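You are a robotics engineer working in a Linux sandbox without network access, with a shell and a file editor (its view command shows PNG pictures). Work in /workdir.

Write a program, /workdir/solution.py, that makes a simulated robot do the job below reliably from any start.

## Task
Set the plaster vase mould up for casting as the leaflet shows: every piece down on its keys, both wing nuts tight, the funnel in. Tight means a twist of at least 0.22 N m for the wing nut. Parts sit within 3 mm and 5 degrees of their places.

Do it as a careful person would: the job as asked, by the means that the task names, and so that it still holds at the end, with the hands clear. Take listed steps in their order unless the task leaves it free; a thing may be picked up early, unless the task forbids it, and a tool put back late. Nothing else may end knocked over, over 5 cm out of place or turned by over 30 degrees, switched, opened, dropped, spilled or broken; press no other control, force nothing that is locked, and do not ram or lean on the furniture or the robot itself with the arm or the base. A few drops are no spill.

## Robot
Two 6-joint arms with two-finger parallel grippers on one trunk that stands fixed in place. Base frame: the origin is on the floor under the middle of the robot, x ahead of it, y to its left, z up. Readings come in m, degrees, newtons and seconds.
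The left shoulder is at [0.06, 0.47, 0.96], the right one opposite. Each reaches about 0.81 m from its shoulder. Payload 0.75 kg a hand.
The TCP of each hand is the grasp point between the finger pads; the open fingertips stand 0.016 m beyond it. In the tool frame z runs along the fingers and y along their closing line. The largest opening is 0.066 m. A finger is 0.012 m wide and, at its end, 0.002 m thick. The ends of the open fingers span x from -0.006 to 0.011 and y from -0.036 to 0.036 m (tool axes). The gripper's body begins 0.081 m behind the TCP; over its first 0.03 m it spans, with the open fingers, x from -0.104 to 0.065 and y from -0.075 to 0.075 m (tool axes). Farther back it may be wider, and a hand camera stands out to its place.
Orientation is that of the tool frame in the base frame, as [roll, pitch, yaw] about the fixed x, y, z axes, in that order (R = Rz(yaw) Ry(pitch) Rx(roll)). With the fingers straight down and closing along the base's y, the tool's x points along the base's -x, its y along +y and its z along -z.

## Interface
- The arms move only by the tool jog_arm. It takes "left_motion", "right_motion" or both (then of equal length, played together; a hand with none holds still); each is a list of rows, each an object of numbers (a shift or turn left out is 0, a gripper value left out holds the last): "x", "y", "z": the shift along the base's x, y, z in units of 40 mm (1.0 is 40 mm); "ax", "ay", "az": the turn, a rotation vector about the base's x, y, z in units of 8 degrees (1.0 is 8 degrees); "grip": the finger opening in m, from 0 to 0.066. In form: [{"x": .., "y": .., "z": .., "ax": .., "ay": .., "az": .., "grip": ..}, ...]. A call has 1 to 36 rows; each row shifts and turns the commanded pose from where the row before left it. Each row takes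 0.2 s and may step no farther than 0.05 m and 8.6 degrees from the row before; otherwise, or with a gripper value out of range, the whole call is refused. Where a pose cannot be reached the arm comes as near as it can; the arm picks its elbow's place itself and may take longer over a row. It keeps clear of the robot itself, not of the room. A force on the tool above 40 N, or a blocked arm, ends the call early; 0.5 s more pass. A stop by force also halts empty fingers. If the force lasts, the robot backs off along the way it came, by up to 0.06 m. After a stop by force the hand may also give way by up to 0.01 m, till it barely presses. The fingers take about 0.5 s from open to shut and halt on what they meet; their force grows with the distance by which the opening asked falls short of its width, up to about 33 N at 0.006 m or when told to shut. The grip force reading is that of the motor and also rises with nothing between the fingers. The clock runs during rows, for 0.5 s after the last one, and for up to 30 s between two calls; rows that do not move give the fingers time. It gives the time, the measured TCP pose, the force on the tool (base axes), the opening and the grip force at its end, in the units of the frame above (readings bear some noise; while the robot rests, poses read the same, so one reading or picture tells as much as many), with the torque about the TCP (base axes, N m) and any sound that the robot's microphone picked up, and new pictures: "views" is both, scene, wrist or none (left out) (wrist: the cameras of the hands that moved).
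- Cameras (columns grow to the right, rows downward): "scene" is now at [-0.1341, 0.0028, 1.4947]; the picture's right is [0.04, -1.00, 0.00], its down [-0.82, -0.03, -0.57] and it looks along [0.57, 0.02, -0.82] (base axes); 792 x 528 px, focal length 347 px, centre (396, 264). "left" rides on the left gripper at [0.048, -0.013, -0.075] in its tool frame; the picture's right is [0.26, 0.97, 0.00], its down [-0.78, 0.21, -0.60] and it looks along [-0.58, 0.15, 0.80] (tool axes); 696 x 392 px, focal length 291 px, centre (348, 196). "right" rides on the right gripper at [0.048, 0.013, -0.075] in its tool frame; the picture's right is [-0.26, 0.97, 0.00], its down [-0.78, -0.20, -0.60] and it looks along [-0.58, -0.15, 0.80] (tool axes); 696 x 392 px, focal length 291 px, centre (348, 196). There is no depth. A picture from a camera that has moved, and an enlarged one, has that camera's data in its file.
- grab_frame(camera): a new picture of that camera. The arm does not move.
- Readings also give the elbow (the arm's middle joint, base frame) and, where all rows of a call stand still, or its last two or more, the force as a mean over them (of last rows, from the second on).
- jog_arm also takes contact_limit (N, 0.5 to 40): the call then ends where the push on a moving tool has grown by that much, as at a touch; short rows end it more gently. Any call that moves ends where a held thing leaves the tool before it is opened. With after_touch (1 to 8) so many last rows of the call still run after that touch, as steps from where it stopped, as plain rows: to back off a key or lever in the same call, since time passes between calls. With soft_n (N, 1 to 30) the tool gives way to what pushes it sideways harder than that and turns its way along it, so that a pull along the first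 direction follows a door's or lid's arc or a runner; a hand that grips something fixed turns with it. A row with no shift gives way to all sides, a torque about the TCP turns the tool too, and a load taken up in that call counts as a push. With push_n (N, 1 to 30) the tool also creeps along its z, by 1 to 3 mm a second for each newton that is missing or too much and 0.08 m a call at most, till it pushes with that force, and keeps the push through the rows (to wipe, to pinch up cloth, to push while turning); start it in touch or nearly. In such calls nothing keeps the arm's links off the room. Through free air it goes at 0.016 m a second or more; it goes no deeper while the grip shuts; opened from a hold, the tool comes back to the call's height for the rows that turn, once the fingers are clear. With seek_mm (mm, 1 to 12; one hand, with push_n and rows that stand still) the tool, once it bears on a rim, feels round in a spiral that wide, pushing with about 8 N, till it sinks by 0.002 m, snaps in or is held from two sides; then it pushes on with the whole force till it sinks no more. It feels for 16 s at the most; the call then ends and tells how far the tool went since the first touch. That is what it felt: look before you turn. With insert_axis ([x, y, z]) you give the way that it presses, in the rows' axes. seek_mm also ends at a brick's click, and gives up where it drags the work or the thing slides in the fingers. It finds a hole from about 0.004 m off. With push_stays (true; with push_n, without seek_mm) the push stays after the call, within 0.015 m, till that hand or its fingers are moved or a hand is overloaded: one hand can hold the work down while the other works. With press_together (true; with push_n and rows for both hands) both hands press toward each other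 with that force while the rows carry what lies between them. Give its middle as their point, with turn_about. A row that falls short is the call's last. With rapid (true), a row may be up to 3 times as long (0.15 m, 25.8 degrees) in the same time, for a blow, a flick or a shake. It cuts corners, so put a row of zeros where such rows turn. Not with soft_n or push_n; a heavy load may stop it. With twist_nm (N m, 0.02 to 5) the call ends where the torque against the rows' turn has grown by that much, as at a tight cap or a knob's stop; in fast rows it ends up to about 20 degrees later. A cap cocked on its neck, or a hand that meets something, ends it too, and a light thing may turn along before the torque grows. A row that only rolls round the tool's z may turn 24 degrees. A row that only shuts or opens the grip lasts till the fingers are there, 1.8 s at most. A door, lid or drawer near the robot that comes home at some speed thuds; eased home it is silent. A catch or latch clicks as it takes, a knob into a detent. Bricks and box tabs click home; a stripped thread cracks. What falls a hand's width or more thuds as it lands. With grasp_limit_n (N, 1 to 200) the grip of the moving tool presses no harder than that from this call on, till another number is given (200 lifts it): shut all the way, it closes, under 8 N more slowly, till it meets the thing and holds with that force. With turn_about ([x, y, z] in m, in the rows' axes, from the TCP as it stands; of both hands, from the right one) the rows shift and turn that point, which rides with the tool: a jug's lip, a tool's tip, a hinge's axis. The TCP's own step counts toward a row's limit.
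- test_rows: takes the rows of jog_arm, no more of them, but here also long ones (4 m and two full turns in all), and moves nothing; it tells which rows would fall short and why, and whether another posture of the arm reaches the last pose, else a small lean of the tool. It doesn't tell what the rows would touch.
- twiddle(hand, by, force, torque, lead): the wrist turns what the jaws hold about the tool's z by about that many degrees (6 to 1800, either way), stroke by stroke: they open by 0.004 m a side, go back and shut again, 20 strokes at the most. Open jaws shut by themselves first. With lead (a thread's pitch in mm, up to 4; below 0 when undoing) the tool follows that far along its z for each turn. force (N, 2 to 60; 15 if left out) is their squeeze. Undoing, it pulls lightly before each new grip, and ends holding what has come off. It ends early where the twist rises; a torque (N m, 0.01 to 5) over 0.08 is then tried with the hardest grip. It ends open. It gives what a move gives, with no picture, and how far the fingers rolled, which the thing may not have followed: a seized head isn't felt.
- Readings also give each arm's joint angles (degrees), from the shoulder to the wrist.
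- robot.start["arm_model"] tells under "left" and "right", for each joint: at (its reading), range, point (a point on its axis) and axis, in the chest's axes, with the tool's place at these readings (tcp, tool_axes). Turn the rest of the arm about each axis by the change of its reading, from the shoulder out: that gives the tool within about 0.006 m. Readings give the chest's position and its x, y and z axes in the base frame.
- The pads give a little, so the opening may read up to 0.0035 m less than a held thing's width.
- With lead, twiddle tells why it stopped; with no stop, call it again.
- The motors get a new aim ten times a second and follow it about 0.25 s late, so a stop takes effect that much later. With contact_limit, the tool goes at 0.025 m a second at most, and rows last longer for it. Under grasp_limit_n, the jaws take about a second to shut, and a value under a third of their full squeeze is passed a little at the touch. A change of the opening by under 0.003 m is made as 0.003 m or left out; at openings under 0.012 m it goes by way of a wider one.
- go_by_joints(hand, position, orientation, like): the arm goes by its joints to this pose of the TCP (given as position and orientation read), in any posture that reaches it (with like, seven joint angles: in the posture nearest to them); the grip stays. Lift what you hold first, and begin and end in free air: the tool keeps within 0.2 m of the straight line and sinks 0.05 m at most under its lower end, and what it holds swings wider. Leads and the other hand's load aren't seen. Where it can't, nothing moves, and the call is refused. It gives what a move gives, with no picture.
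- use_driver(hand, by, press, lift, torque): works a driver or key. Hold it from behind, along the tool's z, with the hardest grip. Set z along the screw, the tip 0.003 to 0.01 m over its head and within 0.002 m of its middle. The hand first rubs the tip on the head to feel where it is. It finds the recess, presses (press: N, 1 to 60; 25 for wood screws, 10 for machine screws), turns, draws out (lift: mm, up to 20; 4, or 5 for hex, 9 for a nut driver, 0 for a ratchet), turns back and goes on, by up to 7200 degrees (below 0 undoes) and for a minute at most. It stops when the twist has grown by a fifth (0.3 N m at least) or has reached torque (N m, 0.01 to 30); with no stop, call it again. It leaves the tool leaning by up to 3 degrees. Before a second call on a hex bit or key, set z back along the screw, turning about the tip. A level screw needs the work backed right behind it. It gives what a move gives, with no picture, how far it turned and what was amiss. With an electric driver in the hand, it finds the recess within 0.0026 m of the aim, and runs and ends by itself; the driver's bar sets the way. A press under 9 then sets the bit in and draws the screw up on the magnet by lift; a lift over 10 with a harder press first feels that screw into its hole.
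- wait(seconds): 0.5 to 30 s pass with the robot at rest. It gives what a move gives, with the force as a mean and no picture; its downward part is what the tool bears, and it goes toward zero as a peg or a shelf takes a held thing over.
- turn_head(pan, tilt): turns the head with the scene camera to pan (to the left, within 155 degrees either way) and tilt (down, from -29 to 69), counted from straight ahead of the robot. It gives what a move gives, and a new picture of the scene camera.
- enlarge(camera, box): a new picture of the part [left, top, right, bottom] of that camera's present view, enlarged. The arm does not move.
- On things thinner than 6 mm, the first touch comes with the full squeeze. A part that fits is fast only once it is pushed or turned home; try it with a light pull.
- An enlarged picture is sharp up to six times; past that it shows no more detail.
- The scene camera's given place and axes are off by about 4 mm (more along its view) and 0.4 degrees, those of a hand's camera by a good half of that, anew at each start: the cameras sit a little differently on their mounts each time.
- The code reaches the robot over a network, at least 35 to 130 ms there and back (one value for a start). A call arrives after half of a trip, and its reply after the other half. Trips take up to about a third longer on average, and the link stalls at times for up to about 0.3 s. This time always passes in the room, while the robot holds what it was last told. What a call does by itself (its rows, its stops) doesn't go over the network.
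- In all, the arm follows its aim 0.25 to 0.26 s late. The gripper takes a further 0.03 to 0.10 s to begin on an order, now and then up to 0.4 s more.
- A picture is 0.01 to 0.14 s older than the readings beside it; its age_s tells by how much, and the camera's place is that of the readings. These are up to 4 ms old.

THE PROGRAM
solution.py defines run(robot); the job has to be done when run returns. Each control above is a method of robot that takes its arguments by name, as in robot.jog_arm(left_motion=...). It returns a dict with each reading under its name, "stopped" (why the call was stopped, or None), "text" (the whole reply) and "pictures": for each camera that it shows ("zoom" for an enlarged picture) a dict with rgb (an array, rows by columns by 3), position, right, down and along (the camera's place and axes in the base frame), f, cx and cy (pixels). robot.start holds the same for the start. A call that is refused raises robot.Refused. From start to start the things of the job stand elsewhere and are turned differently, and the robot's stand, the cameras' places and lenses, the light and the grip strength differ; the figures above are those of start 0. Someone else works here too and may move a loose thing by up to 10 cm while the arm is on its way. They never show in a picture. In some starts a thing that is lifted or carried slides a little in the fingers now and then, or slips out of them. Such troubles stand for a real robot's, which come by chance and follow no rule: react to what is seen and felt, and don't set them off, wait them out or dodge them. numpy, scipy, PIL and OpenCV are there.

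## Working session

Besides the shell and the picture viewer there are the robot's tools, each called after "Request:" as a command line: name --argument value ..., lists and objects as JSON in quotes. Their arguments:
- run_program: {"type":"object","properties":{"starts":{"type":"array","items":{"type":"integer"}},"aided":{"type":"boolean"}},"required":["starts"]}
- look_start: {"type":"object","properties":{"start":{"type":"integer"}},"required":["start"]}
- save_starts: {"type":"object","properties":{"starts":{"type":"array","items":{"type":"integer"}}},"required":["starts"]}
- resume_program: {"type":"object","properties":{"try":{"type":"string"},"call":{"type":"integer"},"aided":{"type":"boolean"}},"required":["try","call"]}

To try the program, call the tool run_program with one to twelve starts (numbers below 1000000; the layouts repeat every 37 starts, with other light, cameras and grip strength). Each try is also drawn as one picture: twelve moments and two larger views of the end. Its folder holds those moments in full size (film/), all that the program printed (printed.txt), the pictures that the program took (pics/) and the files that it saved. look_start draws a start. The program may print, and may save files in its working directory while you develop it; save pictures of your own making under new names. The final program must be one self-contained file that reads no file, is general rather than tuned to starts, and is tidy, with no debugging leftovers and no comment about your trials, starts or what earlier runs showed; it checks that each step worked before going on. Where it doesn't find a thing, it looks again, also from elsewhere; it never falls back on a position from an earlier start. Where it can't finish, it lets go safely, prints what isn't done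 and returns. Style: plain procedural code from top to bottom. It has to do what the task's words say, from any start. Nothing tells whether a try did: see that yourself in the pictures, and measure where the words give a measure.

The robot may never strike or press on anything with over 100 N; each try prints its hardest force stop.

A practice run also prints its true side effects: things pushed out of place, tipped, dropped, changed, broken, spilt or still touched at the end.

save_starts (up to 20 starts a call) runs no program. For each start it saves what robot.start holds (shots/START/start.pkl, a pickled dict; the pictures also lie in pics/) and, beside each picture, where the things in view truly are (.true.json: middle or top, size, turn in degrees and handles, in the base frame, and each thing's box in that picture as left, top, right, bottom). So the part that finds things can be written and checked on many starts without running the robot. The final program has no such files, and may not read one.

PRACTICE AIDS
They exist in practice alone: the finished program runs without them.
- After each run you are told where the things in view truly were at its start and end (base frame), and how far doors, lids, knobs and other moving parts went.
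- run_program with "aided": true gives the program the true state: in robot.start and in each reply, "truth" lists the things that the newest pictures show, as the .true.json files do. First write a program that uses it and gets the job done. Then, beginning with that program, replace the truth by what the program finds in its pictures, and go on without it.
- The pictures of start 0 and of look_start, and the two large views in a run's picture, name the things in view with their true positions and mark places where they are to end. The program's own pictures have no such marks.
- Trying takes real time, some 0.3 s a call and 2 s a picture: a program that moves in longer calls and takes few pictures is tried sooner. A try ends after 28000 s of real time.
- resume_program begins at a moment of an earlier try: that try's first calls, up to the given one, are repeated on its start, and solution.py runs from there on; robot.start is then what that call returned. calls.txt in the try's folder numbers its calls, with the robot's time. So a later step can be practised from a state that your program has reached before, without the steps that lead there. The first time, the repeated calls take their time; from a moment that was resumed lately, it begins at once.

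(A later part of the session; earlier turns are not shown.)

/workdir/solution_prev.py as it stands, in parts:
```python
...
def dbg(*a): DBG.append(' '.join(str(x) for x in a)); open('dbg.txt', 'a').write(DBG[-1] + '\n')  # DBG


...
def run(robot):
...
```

```bash
cd /workdir/dev; cat p8_nut.py p9_run.py; cat build.py v.sh ev.sh
```

```text
# ---------------------------------------------------------------- the wing nuts
# One nut alone would lever the bar up, so both are run down before either is tightened.

NUT_OPENING, ROLL_END = 0.06, 165.0
THREAD, PITCH = 0.00725, 0.00125  # how far over its seat a nut meets the thread, and what a turn lowers it by
TWIST = 0.32  # N m, with a margin over what counts as tight


def nut_height(job, name):
    """How far a nut is over its seat: by the turns that it has made, as far as the pictures agree."""
    seen = job.poses[name][2, 3] - seat_of(job.poses, name)[2, 3]
    return float(np.clip(THREAD - PITCH * job.turned[name] / 360, seen - 0.0025, seen + 0.0025))


def over_nut(job, arm, name):
    """The tool's pose astride a nut's hub, with the fingertips just clear of the bar,
    and with room for the wrist to turn from there: clockwise, or the other way for a tight nut."""
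    nut, level = job.poses[name], seat_of(job.poses, name)[2, 3] + 0.0212
    goals = [upright((*nut[:2, 3], level), yaw_of(nut) + yaw) for yaw in (0, 180)]
    sense = -arm.side if name in job.tight else arm.side
    return min(goals, key=lambda goal: (ROLL_END - sense * posture(arm, as_read(arm, goal))[5]) % 360)


def roll(job, arm, degrees, **options):
    """Turns the wrist alone, clockwise as seen from above."""
    turns = np.linspace(0, degrees, int(abs(degrees) / 8.2) + 2)[1:]
    return jog(job, [(arm, [arm.aim @ pose(turn=(0, 0, turn)) for turn in turns])], **options)


def sight_nut(job, arm, name, again):
    return sight_thing(job, arm, name, again) and on_rod(job.poses, name)


def face_nut(job, arm, name):
    """Sets the open fingers astride a nut, by sight; tells whether they are there."""
    for _ in range(3):
        goal = over_nut(job, arm, name)
        if true_pose(arm)[2, 3] < goal[2, 3] - 0.002:
            back_off(job, arm, 0.005)
        if not (roll(job, arm, arm.side * (arm.angles[5] - posture(arm, as_read(arm, goal))[5]))
                and sight_nut(job, arm, name, True)):
            return False
        goal = over_nut(job, arm, name)
        shift, turn = gap(goal, true_pose(arm))
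        if size(turn) < 45 and not settle(job, arm, goal, np.zeros((1, 3)), 0.0012):
            return False
        if size(turn) < 45 and size(shift) < 0.008:
            return True
    return False


def leave_nut(job, arm, name, start):
    """Counts how far the wrist has turned a nut clockwise from a starting angle, and lets go of it."""
    turned = start - arm.side * arm.angles[5]
    job.poses[name] = job.poses[name] @ flat(0, 0, -PITCH * turned / 360, -turned)
    job.turned[name] += turned
    relax(job, arm)
    set_grip(job, [arm], NUT_OPENING)


def stroke(job, arm, name, degrees, step):
    """Grips a nut, turns it clockwise step by step and lets go. Tells whether the twist ended the stroke."""
    set_grip(job, [arm], 0.0, grasp_limit_n=200)
    start, idle = arm.side * arm.angles[5], np.median(job.idle[name] or [0.05])
    left = min(degrees, start + ROLL_END) if abs(arm.width - FORMS[name]["dims"][1]) < 0.004 else 0
    twists, stiff = [0.0] * 3, False
    width = arm.width  # DBG
    while left > 1 and not stiff:
        turn = min(left, step * (2 if twists[-1] < 0.4 * TWIST else 1))
        if not roll(job, arm, turn, twist_nm=TWIST):
            stiff = "torque" in (job.reply["stopped"] or "")
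            break
        twists.append(-arm.read[:3, 2] @ job.reply[arm.name + "_moment"] - idle)
        left, stiff = left - turn, twists[-1] > TWIST or np.mean(twists[-3:]) > 0.85 * TWIST
    if name not in job.done:
        job.idle[name] += [twist + idle for twist in twists[3:]]
    turned = start - arm.side * arm.angles[5]  # DBG
    dbg("  STROKE h", round(nut_height(job, name) / MM, 1), "seen", round((job.poses[name][2, 3] - seat_of(job.poses, name)[2, 3]) / MM, 1), "w", width, arm.width, "turn", round(turned), "q6", arm.angles[5].round(), "idle", round(idle, 2), "M", np.round(twists[3:], 2), [(t["centre"], t["yaw"]) for t in job.reply.get("truth", []) if t["name"] == "wing nut" and t["centre"][2] > 0.85])  # DBG
    leave_nut(job, arm, name, start)
    return stiff


def run_down(job, arm, name):
    """Turns a nut down its rod till it all but touches the bar."""
    for _ in range(20):
        if not face_nut(job, arm, name):
            return False
        degrees = 360 * (nut_height(job, name) - 0.0008) / PITCH
        if degrees < 60 or stroke(job, arm, name, min(degrees, 180), 90):
            job.done.add(name)
            return True
    return False


def tighten(job, arm, name):
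    """Turns a nut in short steps till it takes the twist, with the nut down on the bar."""
    for _ in range(10):
        if not face_nut(job, arm, name):
            return False
        if stroke(job, arm, name, 180, 8) and nut_height(job, name) < 0.003:
            job.tight.add(name)
            return True
    return False


def slacken(job, arm, name):
    """Undoes a tight nut by about half a turn, and takes the hand away."""
    if not face_nut(job, arm, name):
        return False
    job.tight.remove(name)
    set_grip(job, [arm], 0.0, grasp_limit_n=200)
    start = arm.side * arm.angles[5]
    undone = roll(job, arm, -min(180, ROLL_END - start))
    dbg("  SLACKEN", name, round(start), round(arm.side * arm.angles[5]), arm.width)  # DBG
    leave_nut(job, arm, name, start)
    back_off(job, arm)
    park(job, arm)
    return undone


def work_nut(job, name):
    """Goes to a nut that is on its rod, with the nearer hand, to run it down, to tighten it or to slacken it."""
    arm = max(job.arms, key=lambda arm: spare_reach(arm, upright(job.poses[name][:3, 3], 0)))
    set_grip(job, [arm], NUT_OPENING)
    if not (come_over(job, arm, over_nut(job, arm, name), 0.02) and sight_nut(job, arm, name, False)):
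        return False
    goal = over_nut(job, arm, name)
    if size(gap(goal, true_pose(arm))[1]) < 45 and not glide(job, arm, level_with(arm, goal)):
        return False
    return (slacken if name in job.tight else tighten if name in job.done else run_down)(job, arm, name)


# ---------------------------------------------------------------- the job

ROUNDS, SETBACKS = 60, 14
HOLES_APART = 0.0016  # farther apart than this, the holes of top and bar may jam the funnel
LOOKOUTS = [(0.3, 0.3, 0), (0.46, 0.22, -70), (0.3, 0.1, 0), (0.36, 0.25, 60)]  # x, y and heading, for the left hand


def find_board(job):
    """Turns the head till it shows the ware board; tells whether it does."""
    for pan, tilt in ((0, 52), (0, 45), (12, 56), (-12, 56)):
        picture = job.robot.turn_head(pan=pan, tilt=tilt)["pictures"]["scene"]
        job.whole, job.poses["head"] = make_view(picture, "head", np.eye(4)), camera_pose(picture)
        share, board = search([(job.whole, overhead(job.whole, job.poses, (0.47, 0), (1.0, 1.3), 0.005))], job.poses, "board")
        if share > enough("board"):
            job.poses["board"] = board
            return True
    return False


def look_around(job):
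    """Finds all things with the hands out of the way, and missing ones with the hands' cameras;
    notes which parts are in place and gives the things that stay missing."""
    for arm in job.arms:
        park(job, arm)
    missing = survey(job)
    for arm in job.arms:
        if arm.mount is None:
            travel(job, arm, upright(job.poses["board"][:3, 3] + (-0.06, 0.26 * arm.side, 0.16), 0))
            find_mount(job, arm)
            park(job, arm)
    wanted = [name for name in missing if name not in job.sought or name in ["base"] + still_to_do(job)[:1]]
    for arm in job.arms:
        for x, y, heading in LOOKOUTS:
            if set(wanted) & set(missing) and travel(job, arm, upright((x, y * arm.side, 0.99), heading * arm.side)):
                missing = search_by_hand(job, arm, missing)
        park(job, arm)
    job.sought = missing
    for name in PARTS:
        if kind_of(name) != "nut" and "base" not in missing and is_seated(job.poses, name):
            job.poses[name] = flat(*job.poses[name][:2, 3], seat_of(job.poses, name)[2, 3], yaw_of(job.poses[name]))
            job.done.add(name)
    return missing


def clear(job, names, target):
    """Moves the first of these parts for which there is a way, or a neighbour of it, to a better place.
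    Tells whether that went as planned, or gives None if there is no way."""
    for name in names:
        plan = (toppled(job.poses[name]) and righting_plan(job.arms, job.poses, name)
                or clearing_plan(job.arms, job.poses, name, target))
        if plan:
            part, (_, arm, hold), goal = plan
            dbg("FERRY", part, arm.name, round(plan[1][0], 1), goal[:2, 3].round(3), goal[2, :3].round(1), job.reply["time_s"])  # DBG
            return pick(job, arm, part, hold) and put_down(job, arm, goal)
        for _, arm, hold in hooks(job.arms, job.poses, name)[:1]:
            dbg("DRAW", name, arm.name, job.reply["time_s"])  # DBG
            return draw_in(job, arm, name, hold)
    return None


def still_to_do(job):
    """The parts that are not in place and the nuts that are not tight, in the leaflet's order."""
    return ([name for name in PARTS[:-1] if name not in job.done]
            + [name for name in ("nut2", "nut1") if name in job.done - job.tight] + ["funnel"] * ("funnel" not in job.done))


def next_move(job, name):
    """Does the next thing toward seating this part; tells whether it went as planned."""
    poses, arms = job.poses, job.arms
    if on_rod(poses, name):
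        if name in job.done and not job.tight and job.line_ups < 3 and top_shift(job)[0] > 0.0011:
            for _, arm, hold in workable(poses, "top", poses["top"], all_ways(arms, "top"))[:1]:
                job.line_ups += 1
                return line_up(job, arm, hold)
        return work_nut(job, name)
    if name == "funnel" and job.redone < 2 and size((poses["top"] - poses["bar"])[:2, 3]) > HOLES_APART:
        dbg("REDO", ((poses["top"] - poses["bar"])[:2, 3] / MM).round(1), job.reply["time_s"])  # DBG
        job.redone, job.line_ups, job.bar_rest = job.redone + 1, 0, carry(inv(poses["base"]), poses["bar"][:3, 3])[1]
        return work_nut(job, "nut1") and work_nut(job, "nut2")
    if not job.done:
        if base_margin(arms, poses, poses["base"]) > -0.003:
            job.target = poses["base"]
        elif job.target is None:
            job.target = base_target(arms, poses)
        blockers, stranded = to_clear(arms, poses, job.target)
        cleared = clear(job, itertools.chain(blockers, stranded), job.target)
        if blockers or cleared is not None:
            return bool(cleared)
        if job.target is not poses["base"]:
            plan = rod_plan(arms, poses, job.target)
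            dbg("SLIDE", job.target[:2, 3].round(3), round(yaw_of(job.target)), plan and (plan[1][:2, 3].round(3), round(yaw_of(plan[1]))), job.reply["time_s"])  # DBG
            return bool(plan) and slide_base(job, *plan)
    plan = best_plan(poses, name, poses[name], seating_plans(arms, poses, name))
    if not plan:
        return bool(clear(job, [name], poses["base"]))
    (cost, arm, hold), seat = plan
    dbg("SEAT", name, arm.name, round(cost, 1), job.reply["time_s"])  # DBG
    if not (pick(job, arm, name, hold) and put_on(job, arm, seat)):
        return False
    release(job, arm)
    poses[name], job.turned[name] = raised(seat, THREAD * (kind_of(name) == "nut")), 0.0
    return True


class Counted:  # DBG
    truths = []  # DBG
    def __init__(self, robot): self.robot, self.calls, self.start, self.Refused = robot, 0, robot.start, robot.Refused  # DBG
    def __getattr__(self, name):  # DBG
        def call(**k):  # DBG
            self.calls += 1; r = getattr(self.robot, name)(**k)  # DBG
            if name == "enlarge": self.truths = self.truths[-3:] + [r.get("truth", [])]  # DBG
            return r  # DBG
        return call  # DBG
def checkpoint(job, tag):  # DBG
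    import pickle  # DBG
    pickle.dump({k: v for k, v in vars(job).items() if k != "robot"} | {"calls": job.robot.calls}, open(f"state_{job.robot.calls}.pkl", "wb")); dbg("CALL", job.robot.calls, tag, job.reply["time_s"])  # DBG
    for t in {str(t["centre"]): t for ts in job.robot.truths[-1:] for t in ts}.values():  # DBG
        kind = {'mould clamp base':'base','white mould foot':'foot','blue mould half':'blue','pink mould half':'pink','yellow mould top':'top','wooden clamp bar':'bar','green slip funnel':'funnel','wing nut':'nut'}.get(t["name"])  # DBG
        if kind:  # DBG
            true = np.r_[t["centre"][:2], t["foot_top_z"][0]]; off = min([T[:3, 3] - true for n, T in job.poses.items() if kind_of(n) == kind] or [np.ones(3)], key=size)  # DBG
            if size(off) > 0.011 or abs(off[2]) > 0.003: dbg("  TRUTH", kind, t["centre"], t["foot_top_z"], t["yaw"], "belief off", (off / MM).round())  # DBG
RESUME = None  # DBG
STOP = "none"  # DBG


def run(robot):
    robot = Counted(robot)  # DBG
    job = SimpleNamespace(robot=robot, arms=[new_arm(robot.start, hand) for hand in ("left", "right")] if not RESUME else [],  # DBG
                          poses={}, done=set(), tight=set(), turned={"nut1": 0.0, "nut2": 0.0}, idle={"nut1": [], "nut2": []}, target=None, sought=[], line_ups=0, redone=0, bar_rest=0.0)  # DBG
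    if RESUME: import pickle; vars(job).update(pickle.load(open(RESUME, "rb"))); robot.calls = job.calls  # DBG
    #FINAL job = SimpleNamespace(robot=robot, arms=[new_arm(robot.start, hand) for hand in ("left", "right")], poses={},
    #FINAL                       done=set(), tight=set(), turned={"nut1": 0.0, "nut2": 0.0}, idle={"nut1": [], "nut2": []},
    #FINAL                       target=None, sought=[], line_ups=0, redone=0, bar_rest=0.0)
    note(job, robot.start)
    for arm in job.arms:
        park(job, arm)
    if "board" not in job.poses and not find_board(job):
        print("Not done: the ware board was not found.")
        return
    setbacks = 0
    for turn in range(ROUNDS + 1):
        missing, left = look_around(job), still_to_do(job)
        checkpoint(job, f"{left[:1]} missing {missing}")  # DBG
        if left[:1] == [STOP]: break  # DBG
        if not left or setbacks == SETBACKS or turn == ROUNDS:
            break
        if "base" in missing or left[0] in missing or not next_move(job, left[0]):
            setbacks, job.target = setbacks + 1, None
            dbg("SETBACK", setbacks, left[0], job.reply["time_s"])  # DBG
            for arm in job.arms:
                let_go(job, arm)
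    print("Not done: " + ", ".join(left) + "." if left else "The mould is set up.")
    print("setbacks", setbacks, "rounds", turn, "t", job.reply["time_s"])  # DBG
"""build.py [resume=RUN/state_N] [stop=part] [extra files]: concatenates the parts into solution.py"""
import glob,sys
opts=dict(a.split('=') for a in sys.argv[1:] if '=' in a)
parts=sorted(glob.glob('/workdir/dev/p[0-9]_*.py'))
src=''.join(open(f).read() for f in parts+['/workdir/dev/'+a for a in sys.argv[1:] if '=' not in a])
if 'resume' in opts: src=src.replace('RESUME = None',f"RESUME = '/workdir/runs/{opts['resume']}.pkl'")
if 'stop' in opts: src=src.replace('STOP = "none"',f"STOP = '{opts['stop']}'")
open('/workdir/solution.py','w').write(src); compile(src,'solution.py','exec'); print(len(src.splitlines()),'lines')
#!/bin/bash
# v.sh rundir [from-line]: compact debug view
grep -v '  search' /workdir/runs/$1/dbg.txt | cut -c1-${W:-150} | awk '/^ *\[o/{printf " %s",$1;next}{printf "\n%s",$0}' | sed -E 's/ +/ /g; s/\[ /[/g; s/ \]/]/g' | tail -n +${2:-1}; echo
#!/bin/bash
# ev.sh run: events only
W=200 ./v.sh $1 | grep -E "SETBACK|FERRY|SLIDE|SOUND|STOPPED|LOST|PUT|gone${X:+|$X}" | sed -E 's/; the commanded pose is now the measured one \[\]//; s/hand out of reach, approached as far as the arm can//' | cut -c1-${C:-130}
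```

```bash
cd /workdir/dev; W=200 ./v.sh 025_start119 > /tmp/119.txt; grep -n "SEAT\|SETBACK\|PUT BACK\|STOPPED\|CALL" /tmp/119.txt | cut -c1-140 | tail -75
```

```text
4:CALL 22 ['foot'] missing [] 51.0
30:CALL 52 ['foot'] missing [] 128.3
55:CALL 83 ['foot'] missing [] 198.1
62:SEAT foot left 3.2 198.1
84:CALL 113 ['blue1'] missing [] 251.9
90:SEAT blue1 left 0.7 251.9
116:CALL 148 ['blue2'] missing [] 309.5
121:SEAT blue2 left 0.0 309.5
150:CALL 184 ['pink1'] missing [] 366.7
154:SEAT pink1 left 0.4 366.7
162:STOPPED 389.5 stopped in row 6 (left hand): the held thing left the tool; the commanded pose is now the measured one []
163:SETBACK 1 pink1 389.5
166:CALL 202 ['pink1'] missing [] 399.6
170:SEAT pink1 left 0.4 399.6
178:STOPPED 420.2 stopped in row 7 (left hand): the held thing left the tool; the commanded pose is now the measured one []
179:SETBACK 2 pink1 420.2
182:CALL 220 ['pink1'] missing [] 431.8
186:SEAT pink1 left 0.3 431.8
213:CALL 258 ['pink2'] missing [] 496.4
216:SEAT pink2 left 0.7 496.4
243:CALL 293 ['top'] missing [] 550.7
245:SEAT top right 1.1 550.7
248:SETBACK 3 top 562.4
250:CALL 304 ['top'] missing [] 573.5
252:SEAT top right 1.2 573.5
274:CALL 334 ['bar'] missing [] 624.1
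276:SEAT bar left 0.0 624.1
304:CALL 369 ['nut1'] missing [] 678.2
305:SEAT nut1 right 4.5 678.2
382:SETBACK 4 nut1 769.4
383:PUT BACK nut1 769.4
396:CALL 464 ['nut1'] missing [] 807.0
397:SEAT nut1 right 4.5 807.0
408:SETBACK 5 nut1 841.9
409:PUT BACK nut1 841.9
422:CALL 497 ['nut1'] missing [] 877.4
423:SEAT nut1 right 4.5 877.4
435:SETBACK 6 nut1 919.5
436:PUT BACK nut1 919.5
451:CALL 536 ['nut1'] missing [] 960.2
452:SEAT nut1 right 4.5 960.2
534:SETBACK 7 nut1 1064.1
535:PUT BACK nut1 1064.1
554:CALL 644 ['nut1'] missing [] 1108.1
555:SEAT nut1 right 4.5 1108.1
618:SETBACK 8 nut1 1196.4
619:PUT BACK nut1 1196.4
623:STOPPED 1211.7 stopped in row 9 (right hand): the force on the tool passed its limit at 56 N (the readings are from after the stop); the
624:STOPPED 1214.7 stopped in row 12 (right hand): the force on the tool passed its limit at 52 N (the readings are from after the stop); th
629:STOPPED 1218.1 stopped in row 13 (right hand): the force on the tool passed its limit at 45 N (the readings are from after the stop); th
634:CALL 726 ['bar'] missing [] 1230.4
636:SEAT bar left 2.1 1230.4
663:CALL 760 ['nut1'] missing [] 1279.7
664:SEAT nut1 right 4.8 1279.7
667:SETBACK 9 nut1 1290.4
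669:CALL 769 ['nut1'] missing [] 1300.1
670:SEAT nut1 right 5.6 1300.1
673:SETBACK 10 nut1 1311.7
675:CALL 779 ['nut1'] missing [] 1322.5
676:SEAT nut1 right 5.8 1322.5
679:SETBACK 11 nut1 1334.0
681:CALL 788 ['nut1'] missing [] 1343.7
682:SEAT nut1 right 6.6 1343.7
685:SETBACK 12 nut1 1355.4
687:CALL 798 ['nut1'] missing [] 1366.2
688:SEAT nut1 right 6.6 1366.2
691:SETBACK 13 nut1 1379.6
694:CALL 809 ['nut1'] missing [] 1391.7
695:SEAT nut1 right 7.0 1391.7
698:SETBACK 14 nut1 1403.2
700:CALL 818 ['nut1'] missing [] 1412.8
```

```bash
sed -n '304,435p' /tmp/119.txt | cut -c1-170
```

```text
CALL 369 ['nut1'] missing [] 678.2
SEAT nut1 right 4.5 678.2
 thing [-0.4 -2. -0.1] [-0. 0. -0.2] nut1:0.98/201 funnel:0.87/53 board:1.00/84 [o065]
 sight 0.93 [-8. 3.6 -1.7] [-3.2 0.9 -2.4] off [-3.9 -0.2 2.2] [-0.3 -1.3 -0.2] L
 thing [0.9 1. -0.] [0. -0. -0.1] nut1:0.94/205 funnel:0.69/13 board:1.00/60 [o066]
 sight 0.89 [-6.8 4.4 -1.9] [-3. 1.2 -2.2] off [1.2 0.7 -0.2] [0.2 0.3 0.3] 
 settle 1.5 [0.4 0.2 2.2] [-0.3 -0.4 -0.5]
 settle 0.8 [-0.7 -0.1 -0.6] [-0.2 0.4 -0.1]
 reach nut1 short 0.6 [1.2 0.8 0.6]
 grip nut1 width 0.0167 33.0
 hold 0.86 [-0.7 -0.4 -0.1] [1.4 -1.1 -0.2]
 load base:0.99/78 blue1:0.75/4 top:0.96/26 bar:0.85/20 board:1.00/205 [o067]
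 sight 0.94 [-5.1 9.3 0.9] [2.8 -0.3 -3.5] off [2.9 -1.5 -1.6] [-0. -0.2 -1.3] L
 hold 0.89 [0.1 0. -0.3] [0.4 -0.4 0.2]
 load base:1.00/61 blue1:0.40/5 top:1.00/25 bar:0.85/20 board:1.00/205 [o068]
 sight 0.93 [-5.3 10.2 0.9] [2.8 -0.2 -3.3] off [-0.2 0.9 0.] [-0. 0.1 0.3] 
 settle 2.5 [0.5 -1.4 3.2] [-0.1 -0.8 -0.5]
 settle 1.5 [-0.5 1.4 0.9] [0.2 -0.2 -0.2]
 settle 1.4 [0.6 -0.5 -2.] [-0.2 -0. -0.2]
 settle 1.2 [0.1 -0.3 -1.6] [-0.1 0.3 -0.2]
 hold 0.88 [0.1 0. -0.1] [-0.2 -0. 0.1]
 load base:1.00/55 blue1:0.67/6 top:0.97/29 bar:0.87/23 board:1.00/206 [o069]
 sight 0.93 [-5.7 9.6 1.] [3.1 -0.1 -3.2] off [-0.3 -0.6 0.1] [0.3 0.1 0.1] 
 lower over 5.0 [-0.8 1.6 4.8] [0.5 -0.5 -0.1]
 hold 0.84 [-0.1 0. 0.2] [-0.4 0. -0.4]
 load base:0.98/56 blue1:0.17/6 top:1.00/7 bar:0.94/34 board:1.00/208 [o070]
 sight 0.93 [-5.4 10.5 2.3] [2.7 -0.1 -2.7] off [0.3 0.9 1.4] [-0.4 -0.1 0.5] 
 hold 0.86 [-0.1 -0.1 0.2] [0.5 0. 0.2]
 load base:0.97/59 blue1:1.00/4 top:0.91/22 bar:0.79/29 board:1.00/206 [o071]
 sight 0.92 [-5.4 10. 1.] [3. -0.1 -3.1] off [-0. -0.5 -1.3] [0.2 0.1 -0.5] 
 settle 2.1 [0.6 -1.7 1.5] [-0.9 -0.2 0.4]
 settle 1.1 [-0.3 0.5 -1.6] [-0.2 -0. 0.]
 hold 0.89 [0.1 0.1 -0.3] [-0.2 0. 0.1]
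 load base:1.00/50 blue1:0.80/5 top:1.00/28 bar:0.77/26 board:1.00/205 [o072]
 sight 0.93 [-5.6 10. 0.9] [3. -0.1 -3.] off [-0.2 0. -0.2] [0. -0. 0.1] 
 lower over 3.7 [-0.5 0.6 3.5] [0.2 -0.7 0.]
 hold 0.87 [0.2 0.1 -0.3] [-0.4 0.5 0.]
 load base:1.00/50 blue1:1.00/5 top:1.00/26 bar:0.87/23 board:1.00/205 [o073]
 sight 0.94 [-6.2 9.7 1.2] [3. -0.1 -2.7] off [-0.6 -0.3 0.4] [0.1 -0. 0.3] 
 lower over 4.1 [-0.1 0.3 3.8] [0.3 -1.1 0.2]
 hold 0.88 [-0.2 -0. 0.5] [-0.5 -0.2 -0.4]
 load base:0.98/55 blue1:0.83/6 top:1.00/7 bar:0.82/33 board:1.00/207 [o074]
 sight 0.93 [-5.9 10.4 3.5] [2.6 -0.2 -2.5] off [0.3 0.6 2.2] [-0.4 -0.1 0.2] 
 hold 0.83 [-0.1 -0.3 -0.1] [1.2 -0.6 0.4]
 load base:1.00/63 blue1:1.00/4 top:1.00/27 bar:0.91/22 board:1.00/205 [o075]
 sight 0.95 [-5.6 9.7 1.1] [2.9 -0.2 -2.9] off [0.3 -0.7 -2.4] [0.3 0. -0.4] 
 settle 1.4 [0.6 0.2 1.6] [-0.9 -1.1 -0.1]
 settle 0.5 [0.2 -0.4 0.1] [-0.1 -0.2 -0.]
 hold 0.87 [0.1 0.2 0.] [-0.4 0.4 0.1]
 load base:1.00/48 blue1:1.00/6 top:0.95/19 bar:0.72/25 board:1.00/206 [o076]
 sight 0.93 [-6.2 9.7 1.4] [3. -0.2 -2.7] off [-0.5 0. 0.3] [0.1 0. 0.2] 
 lower over 4.6 [0.5 1.4 4.3] [0.1 -1.1 0.2]
 hold 0.86 [-0.1 -0.1 0.] [-0. -0.4 -0.3]
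 load base:0.98/54 blue1:1.00/6 top:0.56/9 bar:0.91/32 board:1.00/207 [o077]
 sight 0.93 [-6. 10.7 0.2] [2.9 -0.2 -2.3] off [0.1 1. -1.2] [-0.1 0.1 0.4] 
 hold 0.83 [-0.1 -0.2 0.1] [0.6 -0.1 0.3]
 load base:0.98/53 blue1:1.00/5 top:0.95/22 bar:0.85/20 board:1.00/206 [o078]
 sight 0.94 [-5.9 10.2 1.2] [2.9 -0.2 -2.6] off [0.1 -0.5 1.] [0.1 -0.1 -0.3] 
 settle 1.0 [0.9 0.2 1.3] [-0.3 -0.3 0.2]
 hold 0.88 [0.2 0.2 -0.2] [-0.6 0.6 0.]
 load base:1.00/50 blue1:1.00/5 top:0.96/27 bar:0.75/24 board:1.00/205 [o079]
 sight 0.93 [-6.1 9.4 1.2] [3. -0.2 -2.7] off [-0.1 -0.8 -0.] [0.1 0.1 -0.] 
 lower over 4.3 [-0.1 0.9 4.] [0.5 -0.9 -0.3]
 hold 0.92 [-0.1 -0.1 0.2] [-0.1 -0.1 -0.1]
 load base:0.98/56 blue1:0.80/5 top:1.00/15 bar:0.86/28 board:1.00/207 [o080]
 sight 0.93 [-6. 9.3 1.1] [3.1 -0.2 -2.9] off [0.1 -0.1 -0.1] [0.1 0. -0.2] 
 hold 0.9 [0. 0. -0.1] [0. 0. -0.1]
 load base:0.89/63 blue1:0.67/6 top:1.00/30 bar:0.88/24 board:1.00/205 [o081]
 sight 0.92 [-5.7 9.5 1.1] [2.9 -0.2 -2.8] off [0.2 0.1 0.1] [-0.2 -0.1 0.] 
 settle 2.4 [2.1 -0.5 3.1] [0.7 -0.3 -0.3]
 settle 1.0 [0.2 0.1 1.3] [0.1 -0.1 0.]
 hold 0.81 [0. 0. 0.1] [-0.4 0.5 -0.1]
 load base:0.96/52 blue1:1.00/6 top:1.00/22 bar:0.73/22 board:1.00/205 [o082]
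 sight 0.93 [-6.2 9.7 1.4] [2.9 -0.2 -2.6] off [-0.5 0.3 0.2] [-0. 0. 0.2] 
 lower over 4.4 [0.5 1.4 4.1] [0.2 -1. -0.]
 hold 0.85 [-0.1 -0.1 0.] [0.4 -0.6 -0.1]
 load base:0.98/55 blue1:0.80/5 top:0.94/18 bar:0.74/27 board:1.00/204 [o083]
 sight 0.92 [-6.1 9.7 1.4] [2.9 -0.1 -2.6] off [0.1 -0. 0.] [-0. 0.1 -0.] 
SETBACK 4 nut1 769.4
PUT BACK nut1 769.4
 hold 0.88 [0.2 0.2 0.7] [0.1 1.6 -1.8]
 load Hnut1:0.96/233 funnel:0.96/23 board:1.00/33 [o084]
 sight 0.93 [-6.2 5.3 -3.1] [-3.5 1.9 -1.8] off [0.7 1.7 0.5] [-0.6 -0.5 0.3] L
 hold 0.84 [0. 0.1 -0.4] [0.1 -0.9 -0.3]
 load Hnut1:0.98/221 board:1.00/33 [o085]
 sight 0.94 [-5.1 4.8 -5.1] [-2.2 2.3 -2.] off [1.1 -0.4 -2.] [1.3 0.4 -0.1] 
 settle 1.9 [1.2 0.3 2.6] [-0.3 -0.1 -0.1]
 hold 0.88 [-0.1 -0.1 0.2] [0.5 -0.1 0.1]
 load Hnut1:0.95/222 board:0.92/24 [o086]
 sight 0.91 [-5.9 4.7 -4.3] [-1.8 2.1 -2.5] off [-0.8 -0.1 0.8] [0.4 -0.2 -0.5] 
 lower over -2.1 [-0.2 1.6 -2.2] [0.3 0. -0.1]
 firm top:1.00[0.3 -0.3] bar:0.98[-0.3 0.5] [o087]
CALL 464 ['nut1'] missing [] 807.0
SEAT nut1 right 4.5 807.0
 thing [-0.5 -1.8 -0.1] [-0. 0. -0.7] nut1:0.95/202 funnel:0.87/47 board:0.99/81 [o088]
 sight 0.9 [-8.1 3.6 -1.7] [-3.3 0.9 -2.4] off [-2.3 -0.3 1.9] [-0.3 -1. -0.1] L
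 thing [0.4 0.7 -0.] [-0. -0. 0.4] nut1:0.86/253 funnel:0.77/13 board:0.98/63 [o089]
 sight 0.83 [-7.2 3.9 -1.7] [-2.6 1.5 -2.3] off [0.9 0.3 0.1] [0.6 0.6 0.1] 
 settle 0.6 [-0.4 -0.1 0.9] [-0.6 -0.8 0.6]
 reach nut1 short 1.1 [1.8 0.7 1.1]
 grip nut1 width 0.0167 32.6
 hold 0.71 [-0.8 -0.6 -5.] [-2.6 -15.4 8.6]
 load base:0.97/71 blue1:1.00/4 top:0.97/36 bar:0.96/26 board:1.00/204 [o090]
 sight 0.94 [-5.8 10.2 2.] [2.6 -0.5 -3.2] off [0.6 -0.5 -1.6] [-0.2 -0.2 -0.8] L
SETBACK 5 nut1 841.9
PUT BACK nut1 841.9
 hold 0.87 [0.1 0.2 5.] [-5.5 13.7 0.4]
 load Hnut1:0.98/96 funnel:1.00/33 board:0.99/262 [o091]
 sight 0.96 [-0.9 9.9 1.1] [-0.5 -5.8 -1.3] off [-0. 1.6 0.3] [-0.4 -0.3 -0.2] L
 hold 0.89 [0.1 0.3 0.3] [-1.3 1.3 -0.6]
 load Hnut1:0.96/77 nut2:0.89/204 board:0.80/98 [o092]
 sight 0.86 [-1.2 9.6 1.1] [-1.3 -4.4 -1.6] off [-0.3 -0.3 -0.] [-0.8 1.4 -0.3] 
 settle 1.3 [-2. -0.5 0.1] [2.3 -2.7 0.2]
 hold 0.88 [0. 0.1 -0.1] [-0.2 -0.2 -0.2]
 load Hnut1:0.90/77 nut2:0.91/185 board:0.64/115 [o093]
 sight 0.8 [-2.1 10.1 2.1] [-1.3 -4. -1.7] off [-0.9 0.4 1.] [0.1 0.4 -0.1] 
 lower over 0.9 [-0.1 2.5 0.9] [0.1 0.1 0.2]
 firm top:1.00[0.3 -0.3] bar:0.99[-0.3 0.5] [o094]
CALL 497 ['nut1'] missing [] 877.4
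SEAT nut1 right 4.5 877.4
 thing [2. 2.2 0.1] [-0. -0. 0.3] nut1:0.94/197 nut2:0.63/19 funnel:0.80/5 board:0.93/108 [o095]
 sight 0.89 [-6.3 8.6 -3.1] [-1.5 2. -1.9] off [1.4 3.5 -0.2] [-0. -0.7 0.3] L
 thing [1.4 -2. 0.1] [0. 0. 0.4] nut1:0.81/240 nut2:1.00/10 board:1.00/55 [o096]
 sight 0.78 [-5.2 6.5 -1.5] [-2.2 0.8 -1.2] off [1.2 -2.1 1.6] [-0.7 -1.2 0.7] 
 settle 1.7 [1.5 -0.6 0.3] [0.6 1. -0.4]
 settle 1.0 [0.8 -0.4 0.7] [0.3 0.5 -0.3]
 reach nut1 short 2.0 [2.3 0.8 2.]
 grip nut1 width 0.0167 32.9
 hold 0.73 [4. -0.8 2.7] [6.8 27.3 -5.5]
 load base:1.00/75 blue1:0.75/4 top:0.96/27 bar:1.00/25 board:1.00/203 [o097]
 sight 0.95 [-5.5 10.2 1.6] [2.6 -0.4 -3.2] off [1. -1. -2.4] [-0.3 -0. -0.5] L
SETBACK 6 nut1 919.5
```

```bash
cd /workdir/dev; cat o.py; python3 o.py 025_start119 68 69 72 76
```

```text
"""o.py run n n n ...: stacks overlay pictures into /tmp/a.png (S = scale)"""
import sys,glob,os
from PIL import Image
ims=[Image.open(glob.glob(f'/workdir/runs/{sys.argv[1]}/o{int(k):03d}_*.jpg')[0]) for k in sys.argv[2:]]
W=1500; x=y=h=0; pos=[]
for i in ims:
    if x+i.width>W: x=0; y+=h; h=0
    pos.append((x,y)); x+=i.width; h=max(h,i.height)
out=Image.new('RGB',(max(p[0]+i.width for p,i in zip(pos,ims)),y+h))
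for p,i in zip(pos,ims): out.paste(i,p)
s=float(os.environ.get('S',1)); out.resize((int(out.width*s),int(out.height*s)),Image.LANCZOS).save('/tmp/a.png')
```

View /tmp/a.png

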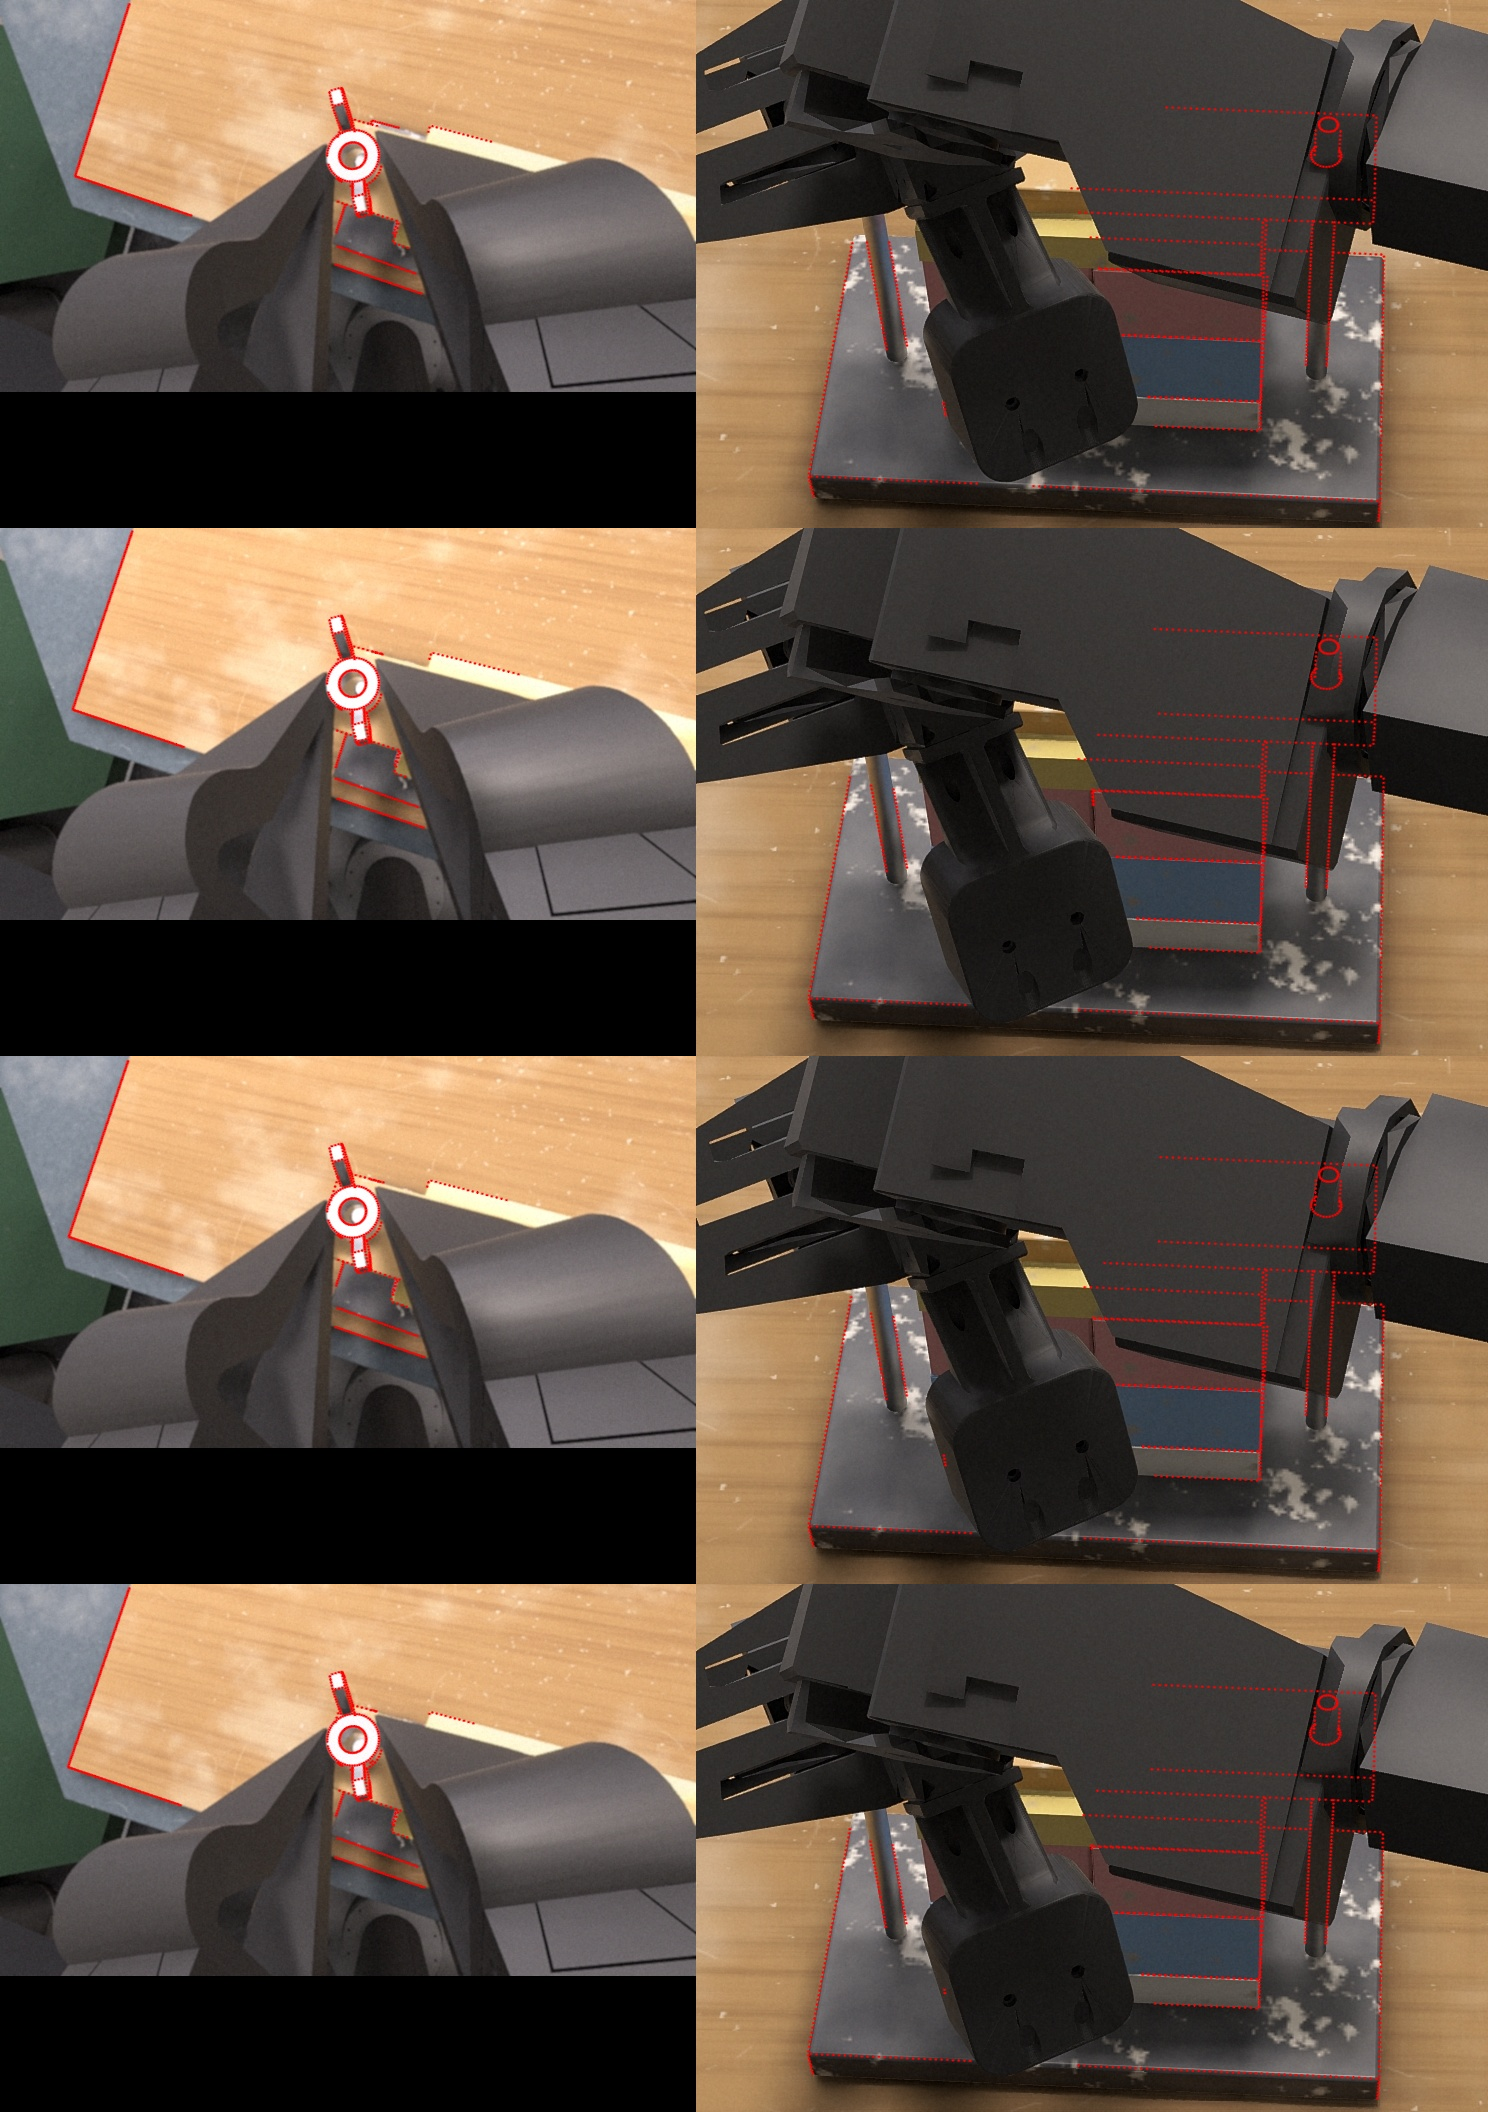

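```bash
cd /workdir/dev; cat > /tmp/st.py <<'E'
import glob,re,sys
kind=sys.argv[1]
for f in sorted(glob.glob('/workdir/runs/02[35]_start*/dbg.txt')):
    L=open(f).read().split('\n'); run=f.split('/')[3]
    i=0
    while i<len(L):
        if L[i].startswith('SEAT '+kind):
            j=i+1
            while j<len(L) and not L[j].startswith(('CALL','SETBACK')): j+=1
            seg=L[i:j]
            overs=[l.split()[2] for l in seg if 'lower over' in l]
            loads=[l for l in seg if l.strip().startswith('load')]
            holds=[l.split()[1] for l in seg if l.strip().startswith('hold')]
            print(run[:3],run[9:],L[i][5:],'FAIL' if L[j].startswith('SETBACK') else 'ok',overs, holds[:1], re.sub(r'[01]\.\d\d/','',loads[1].strip()[5:]) if len(loads)>1 else '')
            i=j
        else: i+=1
E
python3 /tmp/st.py nut | sed "s/'//g" | cut -c1-190
```

```text
023 37 nut1 right 1.4 674.2 ok [5.7, -1.4] [0.93] Hnut1:78 base:169 foot:139 blue1:90 blue2:121 pink1:53 pink2:112 top:103 bar:146 nut2:227 board:463
023 37 nut2 right 4.1 933.8 ok [-1.2] [0.88] base:31 top:23 bar:115 board:322
023 38 nut1 right 7.8 602.2 ok [1.0] [0.95] base:36 bar:227 board:392
023 38 nut2 right 0.0 858.4 ok [-2.9] [0.91] Hnut2:100 base:202 foot:12 blue1:25 pink1:28 top:72 bar:186 nut1:21 board:384
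023 39 nut1 right 3.7 634.8 ok [-1.9] [0.94] base:30 top:20 bar:109 board:359
023 39 nut2 right 0.0 887.2 ok [1.4] [0.92] Hnut2:83 base:122 foot:67 blue1:61 blue2:13 pink1:45 top:53 bar:111 funnel:90 board:449
023 40 nut1 right 0.3 689.5 ok [-2.9] [0.92] Hnut1:124 base:165 blue1:4 pink1:22 top:68 bar:135 board:156
023 40 nut2 right 4.9 944.6 ok [-2.2] [0.92] Hnut2:140 base:44 foot:10 blue2:15 pink2:30 top:25 bar:55 board:158
023 41 nut1 right 0.3 620.4 ok [-0.1] [0.92] Hnut1:52 base:178 foot:91 blue1:117 blue2:38 pink1:105 pink2:34 top:74 bar:130 funnel:132 board:421
023 41 nut2 right 4.5 877.2 ok [5.2, 5.8, 5.1, 5.5, -1.1] [0.9] base:41 bar:117 board:320
023 42 nut1 left 0.3 545.4 ok [-0.9] [0.91] Hnut1:101 base:109 foot:93 blue1:87 blue2:74 pink1:44 pink2:114 top:148 bar:254 board:130
023 42 nut2 right 2.8 784.1 ok [-1.5] [0.89] Hnut2:58 base:117 foot:82 blue1:92 blue2:60 pink1:60 pink2:61 top:137 bar:185 board:166
023 43 nut1 right 3.2 572.2 ok [0.7] [0.86] base:161 blue1:44 pink1:48 top:79 bar:221 board:267
023 43 nut2 left 1.0 836.2 ok [-1.1] [0.92] Hnut2:246 base:38 top:36 bar:91 board:183
023 44 nut1 right 1.0 645.5 ok [5.5, -2.3] [0.9] Hnut1:22 base:30 top:30 bar:122 board:286
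023 44 nut2 right 1.3 890.7 ok [-2.3] [0.92] base:201 foot:160 blue1:118 blue2:55 pink1:91 pink2:19 top:90 bar:153 board:350
023 46 nut1 right 2.1 829.1 ok [3.9, -3.3] [0.93] Hnut1:18 base:48 top:36 bar:126 board:259
023 46 nut2 right 0.1 1080.3 ok [3.9, -3.9] [0.92] Hnut2:57 base:115 foot:60 blue1:63 blue2:17 pink1:31 top:56 bar:119 board:263
023 47 nut1 right 0.3 700.7 ok [-2.9] [0.92] Hnut1:52 base:173 foot:80 blue1:62 blue2:33 pink1:59 pink2:15 top:66 bar:134 board:283
023 47 nut2 left 0.3 968.5 ok [6.4, 0.3] [0.92] Hnut2:102 base:105 foot:76 blue1:73 blue2:46 pink1:92 pink2:93 top:143 bar:281 nut1:68 board:166
023 48 nut1 right 0.9 644.0 ok [-1.7] [0.9] Hnut1:68 base:172 foot:90 blue1:65 blue2:32 pink1:60 top:51 bar:130 funnel:102 board:290
023 48 nut2 left 1.3 896.0 ok [-1.7] [0.93] Hnut2:144 base:140 blue2:5 pink2:11 top:66 bar:51 board:362
025 111 nut1 right 4.5 612.5 ok [0.2] [0.91] base:41 bar:94 board:307
025 111 nut2 right 2.0 842.5 ok [-1.7] [0.93] base:134 foot:96 blue1:60 blue2:72 pink1:87 pink2:45 top:101 bar:165 board:434
025 112 nut1 right 7.2 604.7 ok [1.4] [0.93] base:76 top:19 bar:57 board:250
025 112 nut2 right 0.0 891.2 ok [4.2, -2.7] [0.93] Hnut2:190 base:74 foot:74 blue1:92 blue2:76 pink1:92 pink2:91 top:149 bar:227 nut1:37 board:240
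025 113 nut1 right 0.0 621.2 ok [-3.4] [0.92] Hnut1:103 base:128 foot:32 blue1:66 blue2:24 pink1:54 pink2:7 top:48 bar:115 funnel:67 board:443
025 113 nut2 right 5.5 886.3 ok [-2.6] [0.92] base:14 bar:112 board:364
025 114 nut1 right 5.0 797.2 ok [-1.7] [0.89] Hnut1:132 base:41 foot:35 blue2:11 pink2:21 top:23 bar:46 board:157
025 114 nut2 right 0.3 1039.4 ok [-2.9] [0.9] Hnut2:98 base:163 blue1:12 pink1:21 top:65 bar:110 board:176
025 115 nut1 right 0.2 676.2 FAIL [5.0, 6.4, 6.1, 5.4, 5.8] [0.91] Hnut1:158 base:159 foot:24 blue1:33 pink1:58 pink2:21 top:65 bar:136 nut2:24 funnel:203 board:108
025 115 nut1 right 0.2 796.8 FAIL [6.2, 6.1, 4.5, 5.8, 5.4] [0.93] Hnut1:159 base:158 foot:36 blue1:49 blue2:44 pink1:60 pink2:44 top:70 bar:143 nut2:12 funnel:200 board:111
025 115 nut1 right 0.3 924.7 FAIL [6.1, 6.1, 6.1, 5.8, 4.4] [0.92] Hnut1:152 base:151 foot:47 blue1:38 blue2:40 pink1:60 pink2:22 top:67 bar:137 nut2:26 funnel:221 board:99
025 115 nut1 right 0.3 1050.3 ok [4.6, 4.9, 4.6, -1.7] [0.89] Hnut1:49 base:169 foot:75 blue1:115 blue2:14 pink1:83 pink2:14 top:72 bar:138 funnel:107 board:357
025 115 nut2 right 4.6 1368.0 ok [6.1, 5.1, 4.5, 5.4, 0.9] [0.92] Hnut2:14 base:41 bar:108 board:304
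025 116 nut1 right 1.3 584.6 ok [-0.3] [0.9] Hnut1:36 base:181 foot:150 blue1:106 blue2:31 pink1:95 pink2:4 top:93 bar:152 funnel:56 board:344
025 116 nut2 left 3.5 843.6 ok [-3.3] [0.94] base:57 blue1:30 pink1:78 pink2:18 top:132 bar:315 nut1:6 board:176
025 117 nut1 right 2.8 555.9 ok [-3.0] [0.91] Hnut1:49 base:191 foot:61 blue1:58 pink1:29 top:79 bar:206 board:274
025 117 nut2 left 6.3 818.8 ok [-1.5] [0.9] base:60 pink2:9 top:71 bar:110 board:120
025 118 nut1 right 1.0 670.1 ok [-1.2] [0.92] base:36 top:27 bar:114 board:268
025 118 nut2 right 1.3 900.9 ok [-1.2] [0.9] Hnut2:10 base:151 foot:82 blue1:37 blue2:77 pink1:103 pink2:29 top:96 bar:160 board:337
025 119 nut1 right 4.5 678.2 FAIL [5.0, 3.7, 4.1, 4.6, 4.3, 4.4] [0.86] base:61 blue1:5 top:25 bar:20 board:205
025 119 nut1 right 4.5 807.0 FAIL [] [0.71] 
025 119 nut1 right 4.5 877.4 FAIL [] [0.73] 
025 119 nut1 right 4.5 960.2 FAIL [6.8, 5.5, 5.2, 6.6, 5.1] [0.85] base:53 foot:4 blue1:4 top:8 bar:29 board:207
025 119 nut1 right 4.5 1108.1 FAIL [4.9, 4.1, 3.8, 4.2, 5.6] [0.85] base:60 top:26 bar:28 board:204
025 119 nut1 right 4.8 1279.7 FAIL [] [] 
025 119 nut1 right 5.6 1300.1 FAIL [] [] 
025 119 nut1 right 5.8 1322.5 FAIL [] [] 
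025 119 nut1 right 6.6 1343.7 FAIL [] [] 
025 119 nut1 right 6.6 1366.2 FAIL [] [] 
025 119 nut1 right 7.0 1391.7 FAIL [] [] 
025 120 nut1 right 0.1 621.4 ok [-2.6] [0.9] Hnut1:93 base:126 foot:62 blue2:57 pink1:52 top:49 bar:115 nut2:7 board:283
025 120 nut2 right 0.7 853.9 ok [1.8] [0.85] Hnut2:83 base:33 top:45 bar:123 board:252
025 121 nut1 right 0.3 552.7 ok [-2.8] [0.9] Hnut1:51 base:180 foot:146 blue1:108 blue2:53 pink1:106 pink2:33 top:74 bar:132 board:310
025 121 nut2 left 0.3 809.5 ok [-3.4] [0.92] Hnut2:111 base:110 foot:83 blue1:92 blue2:78 pink1:92 pink2:107 top:146 bar:281 nut1:135 board:240
025 122 nut1 right 4.2 639.2 ok [-2.5] [0.91] base:35 bar:120 board:313
025 122 nut2 right 0.3 875.0 ok [-1.7] [0.87] Hnut2:73 base:186 foot:80 blue1:81 blue2:46 pink1:109 pink2:27 top:89 bar:147 board:454
```

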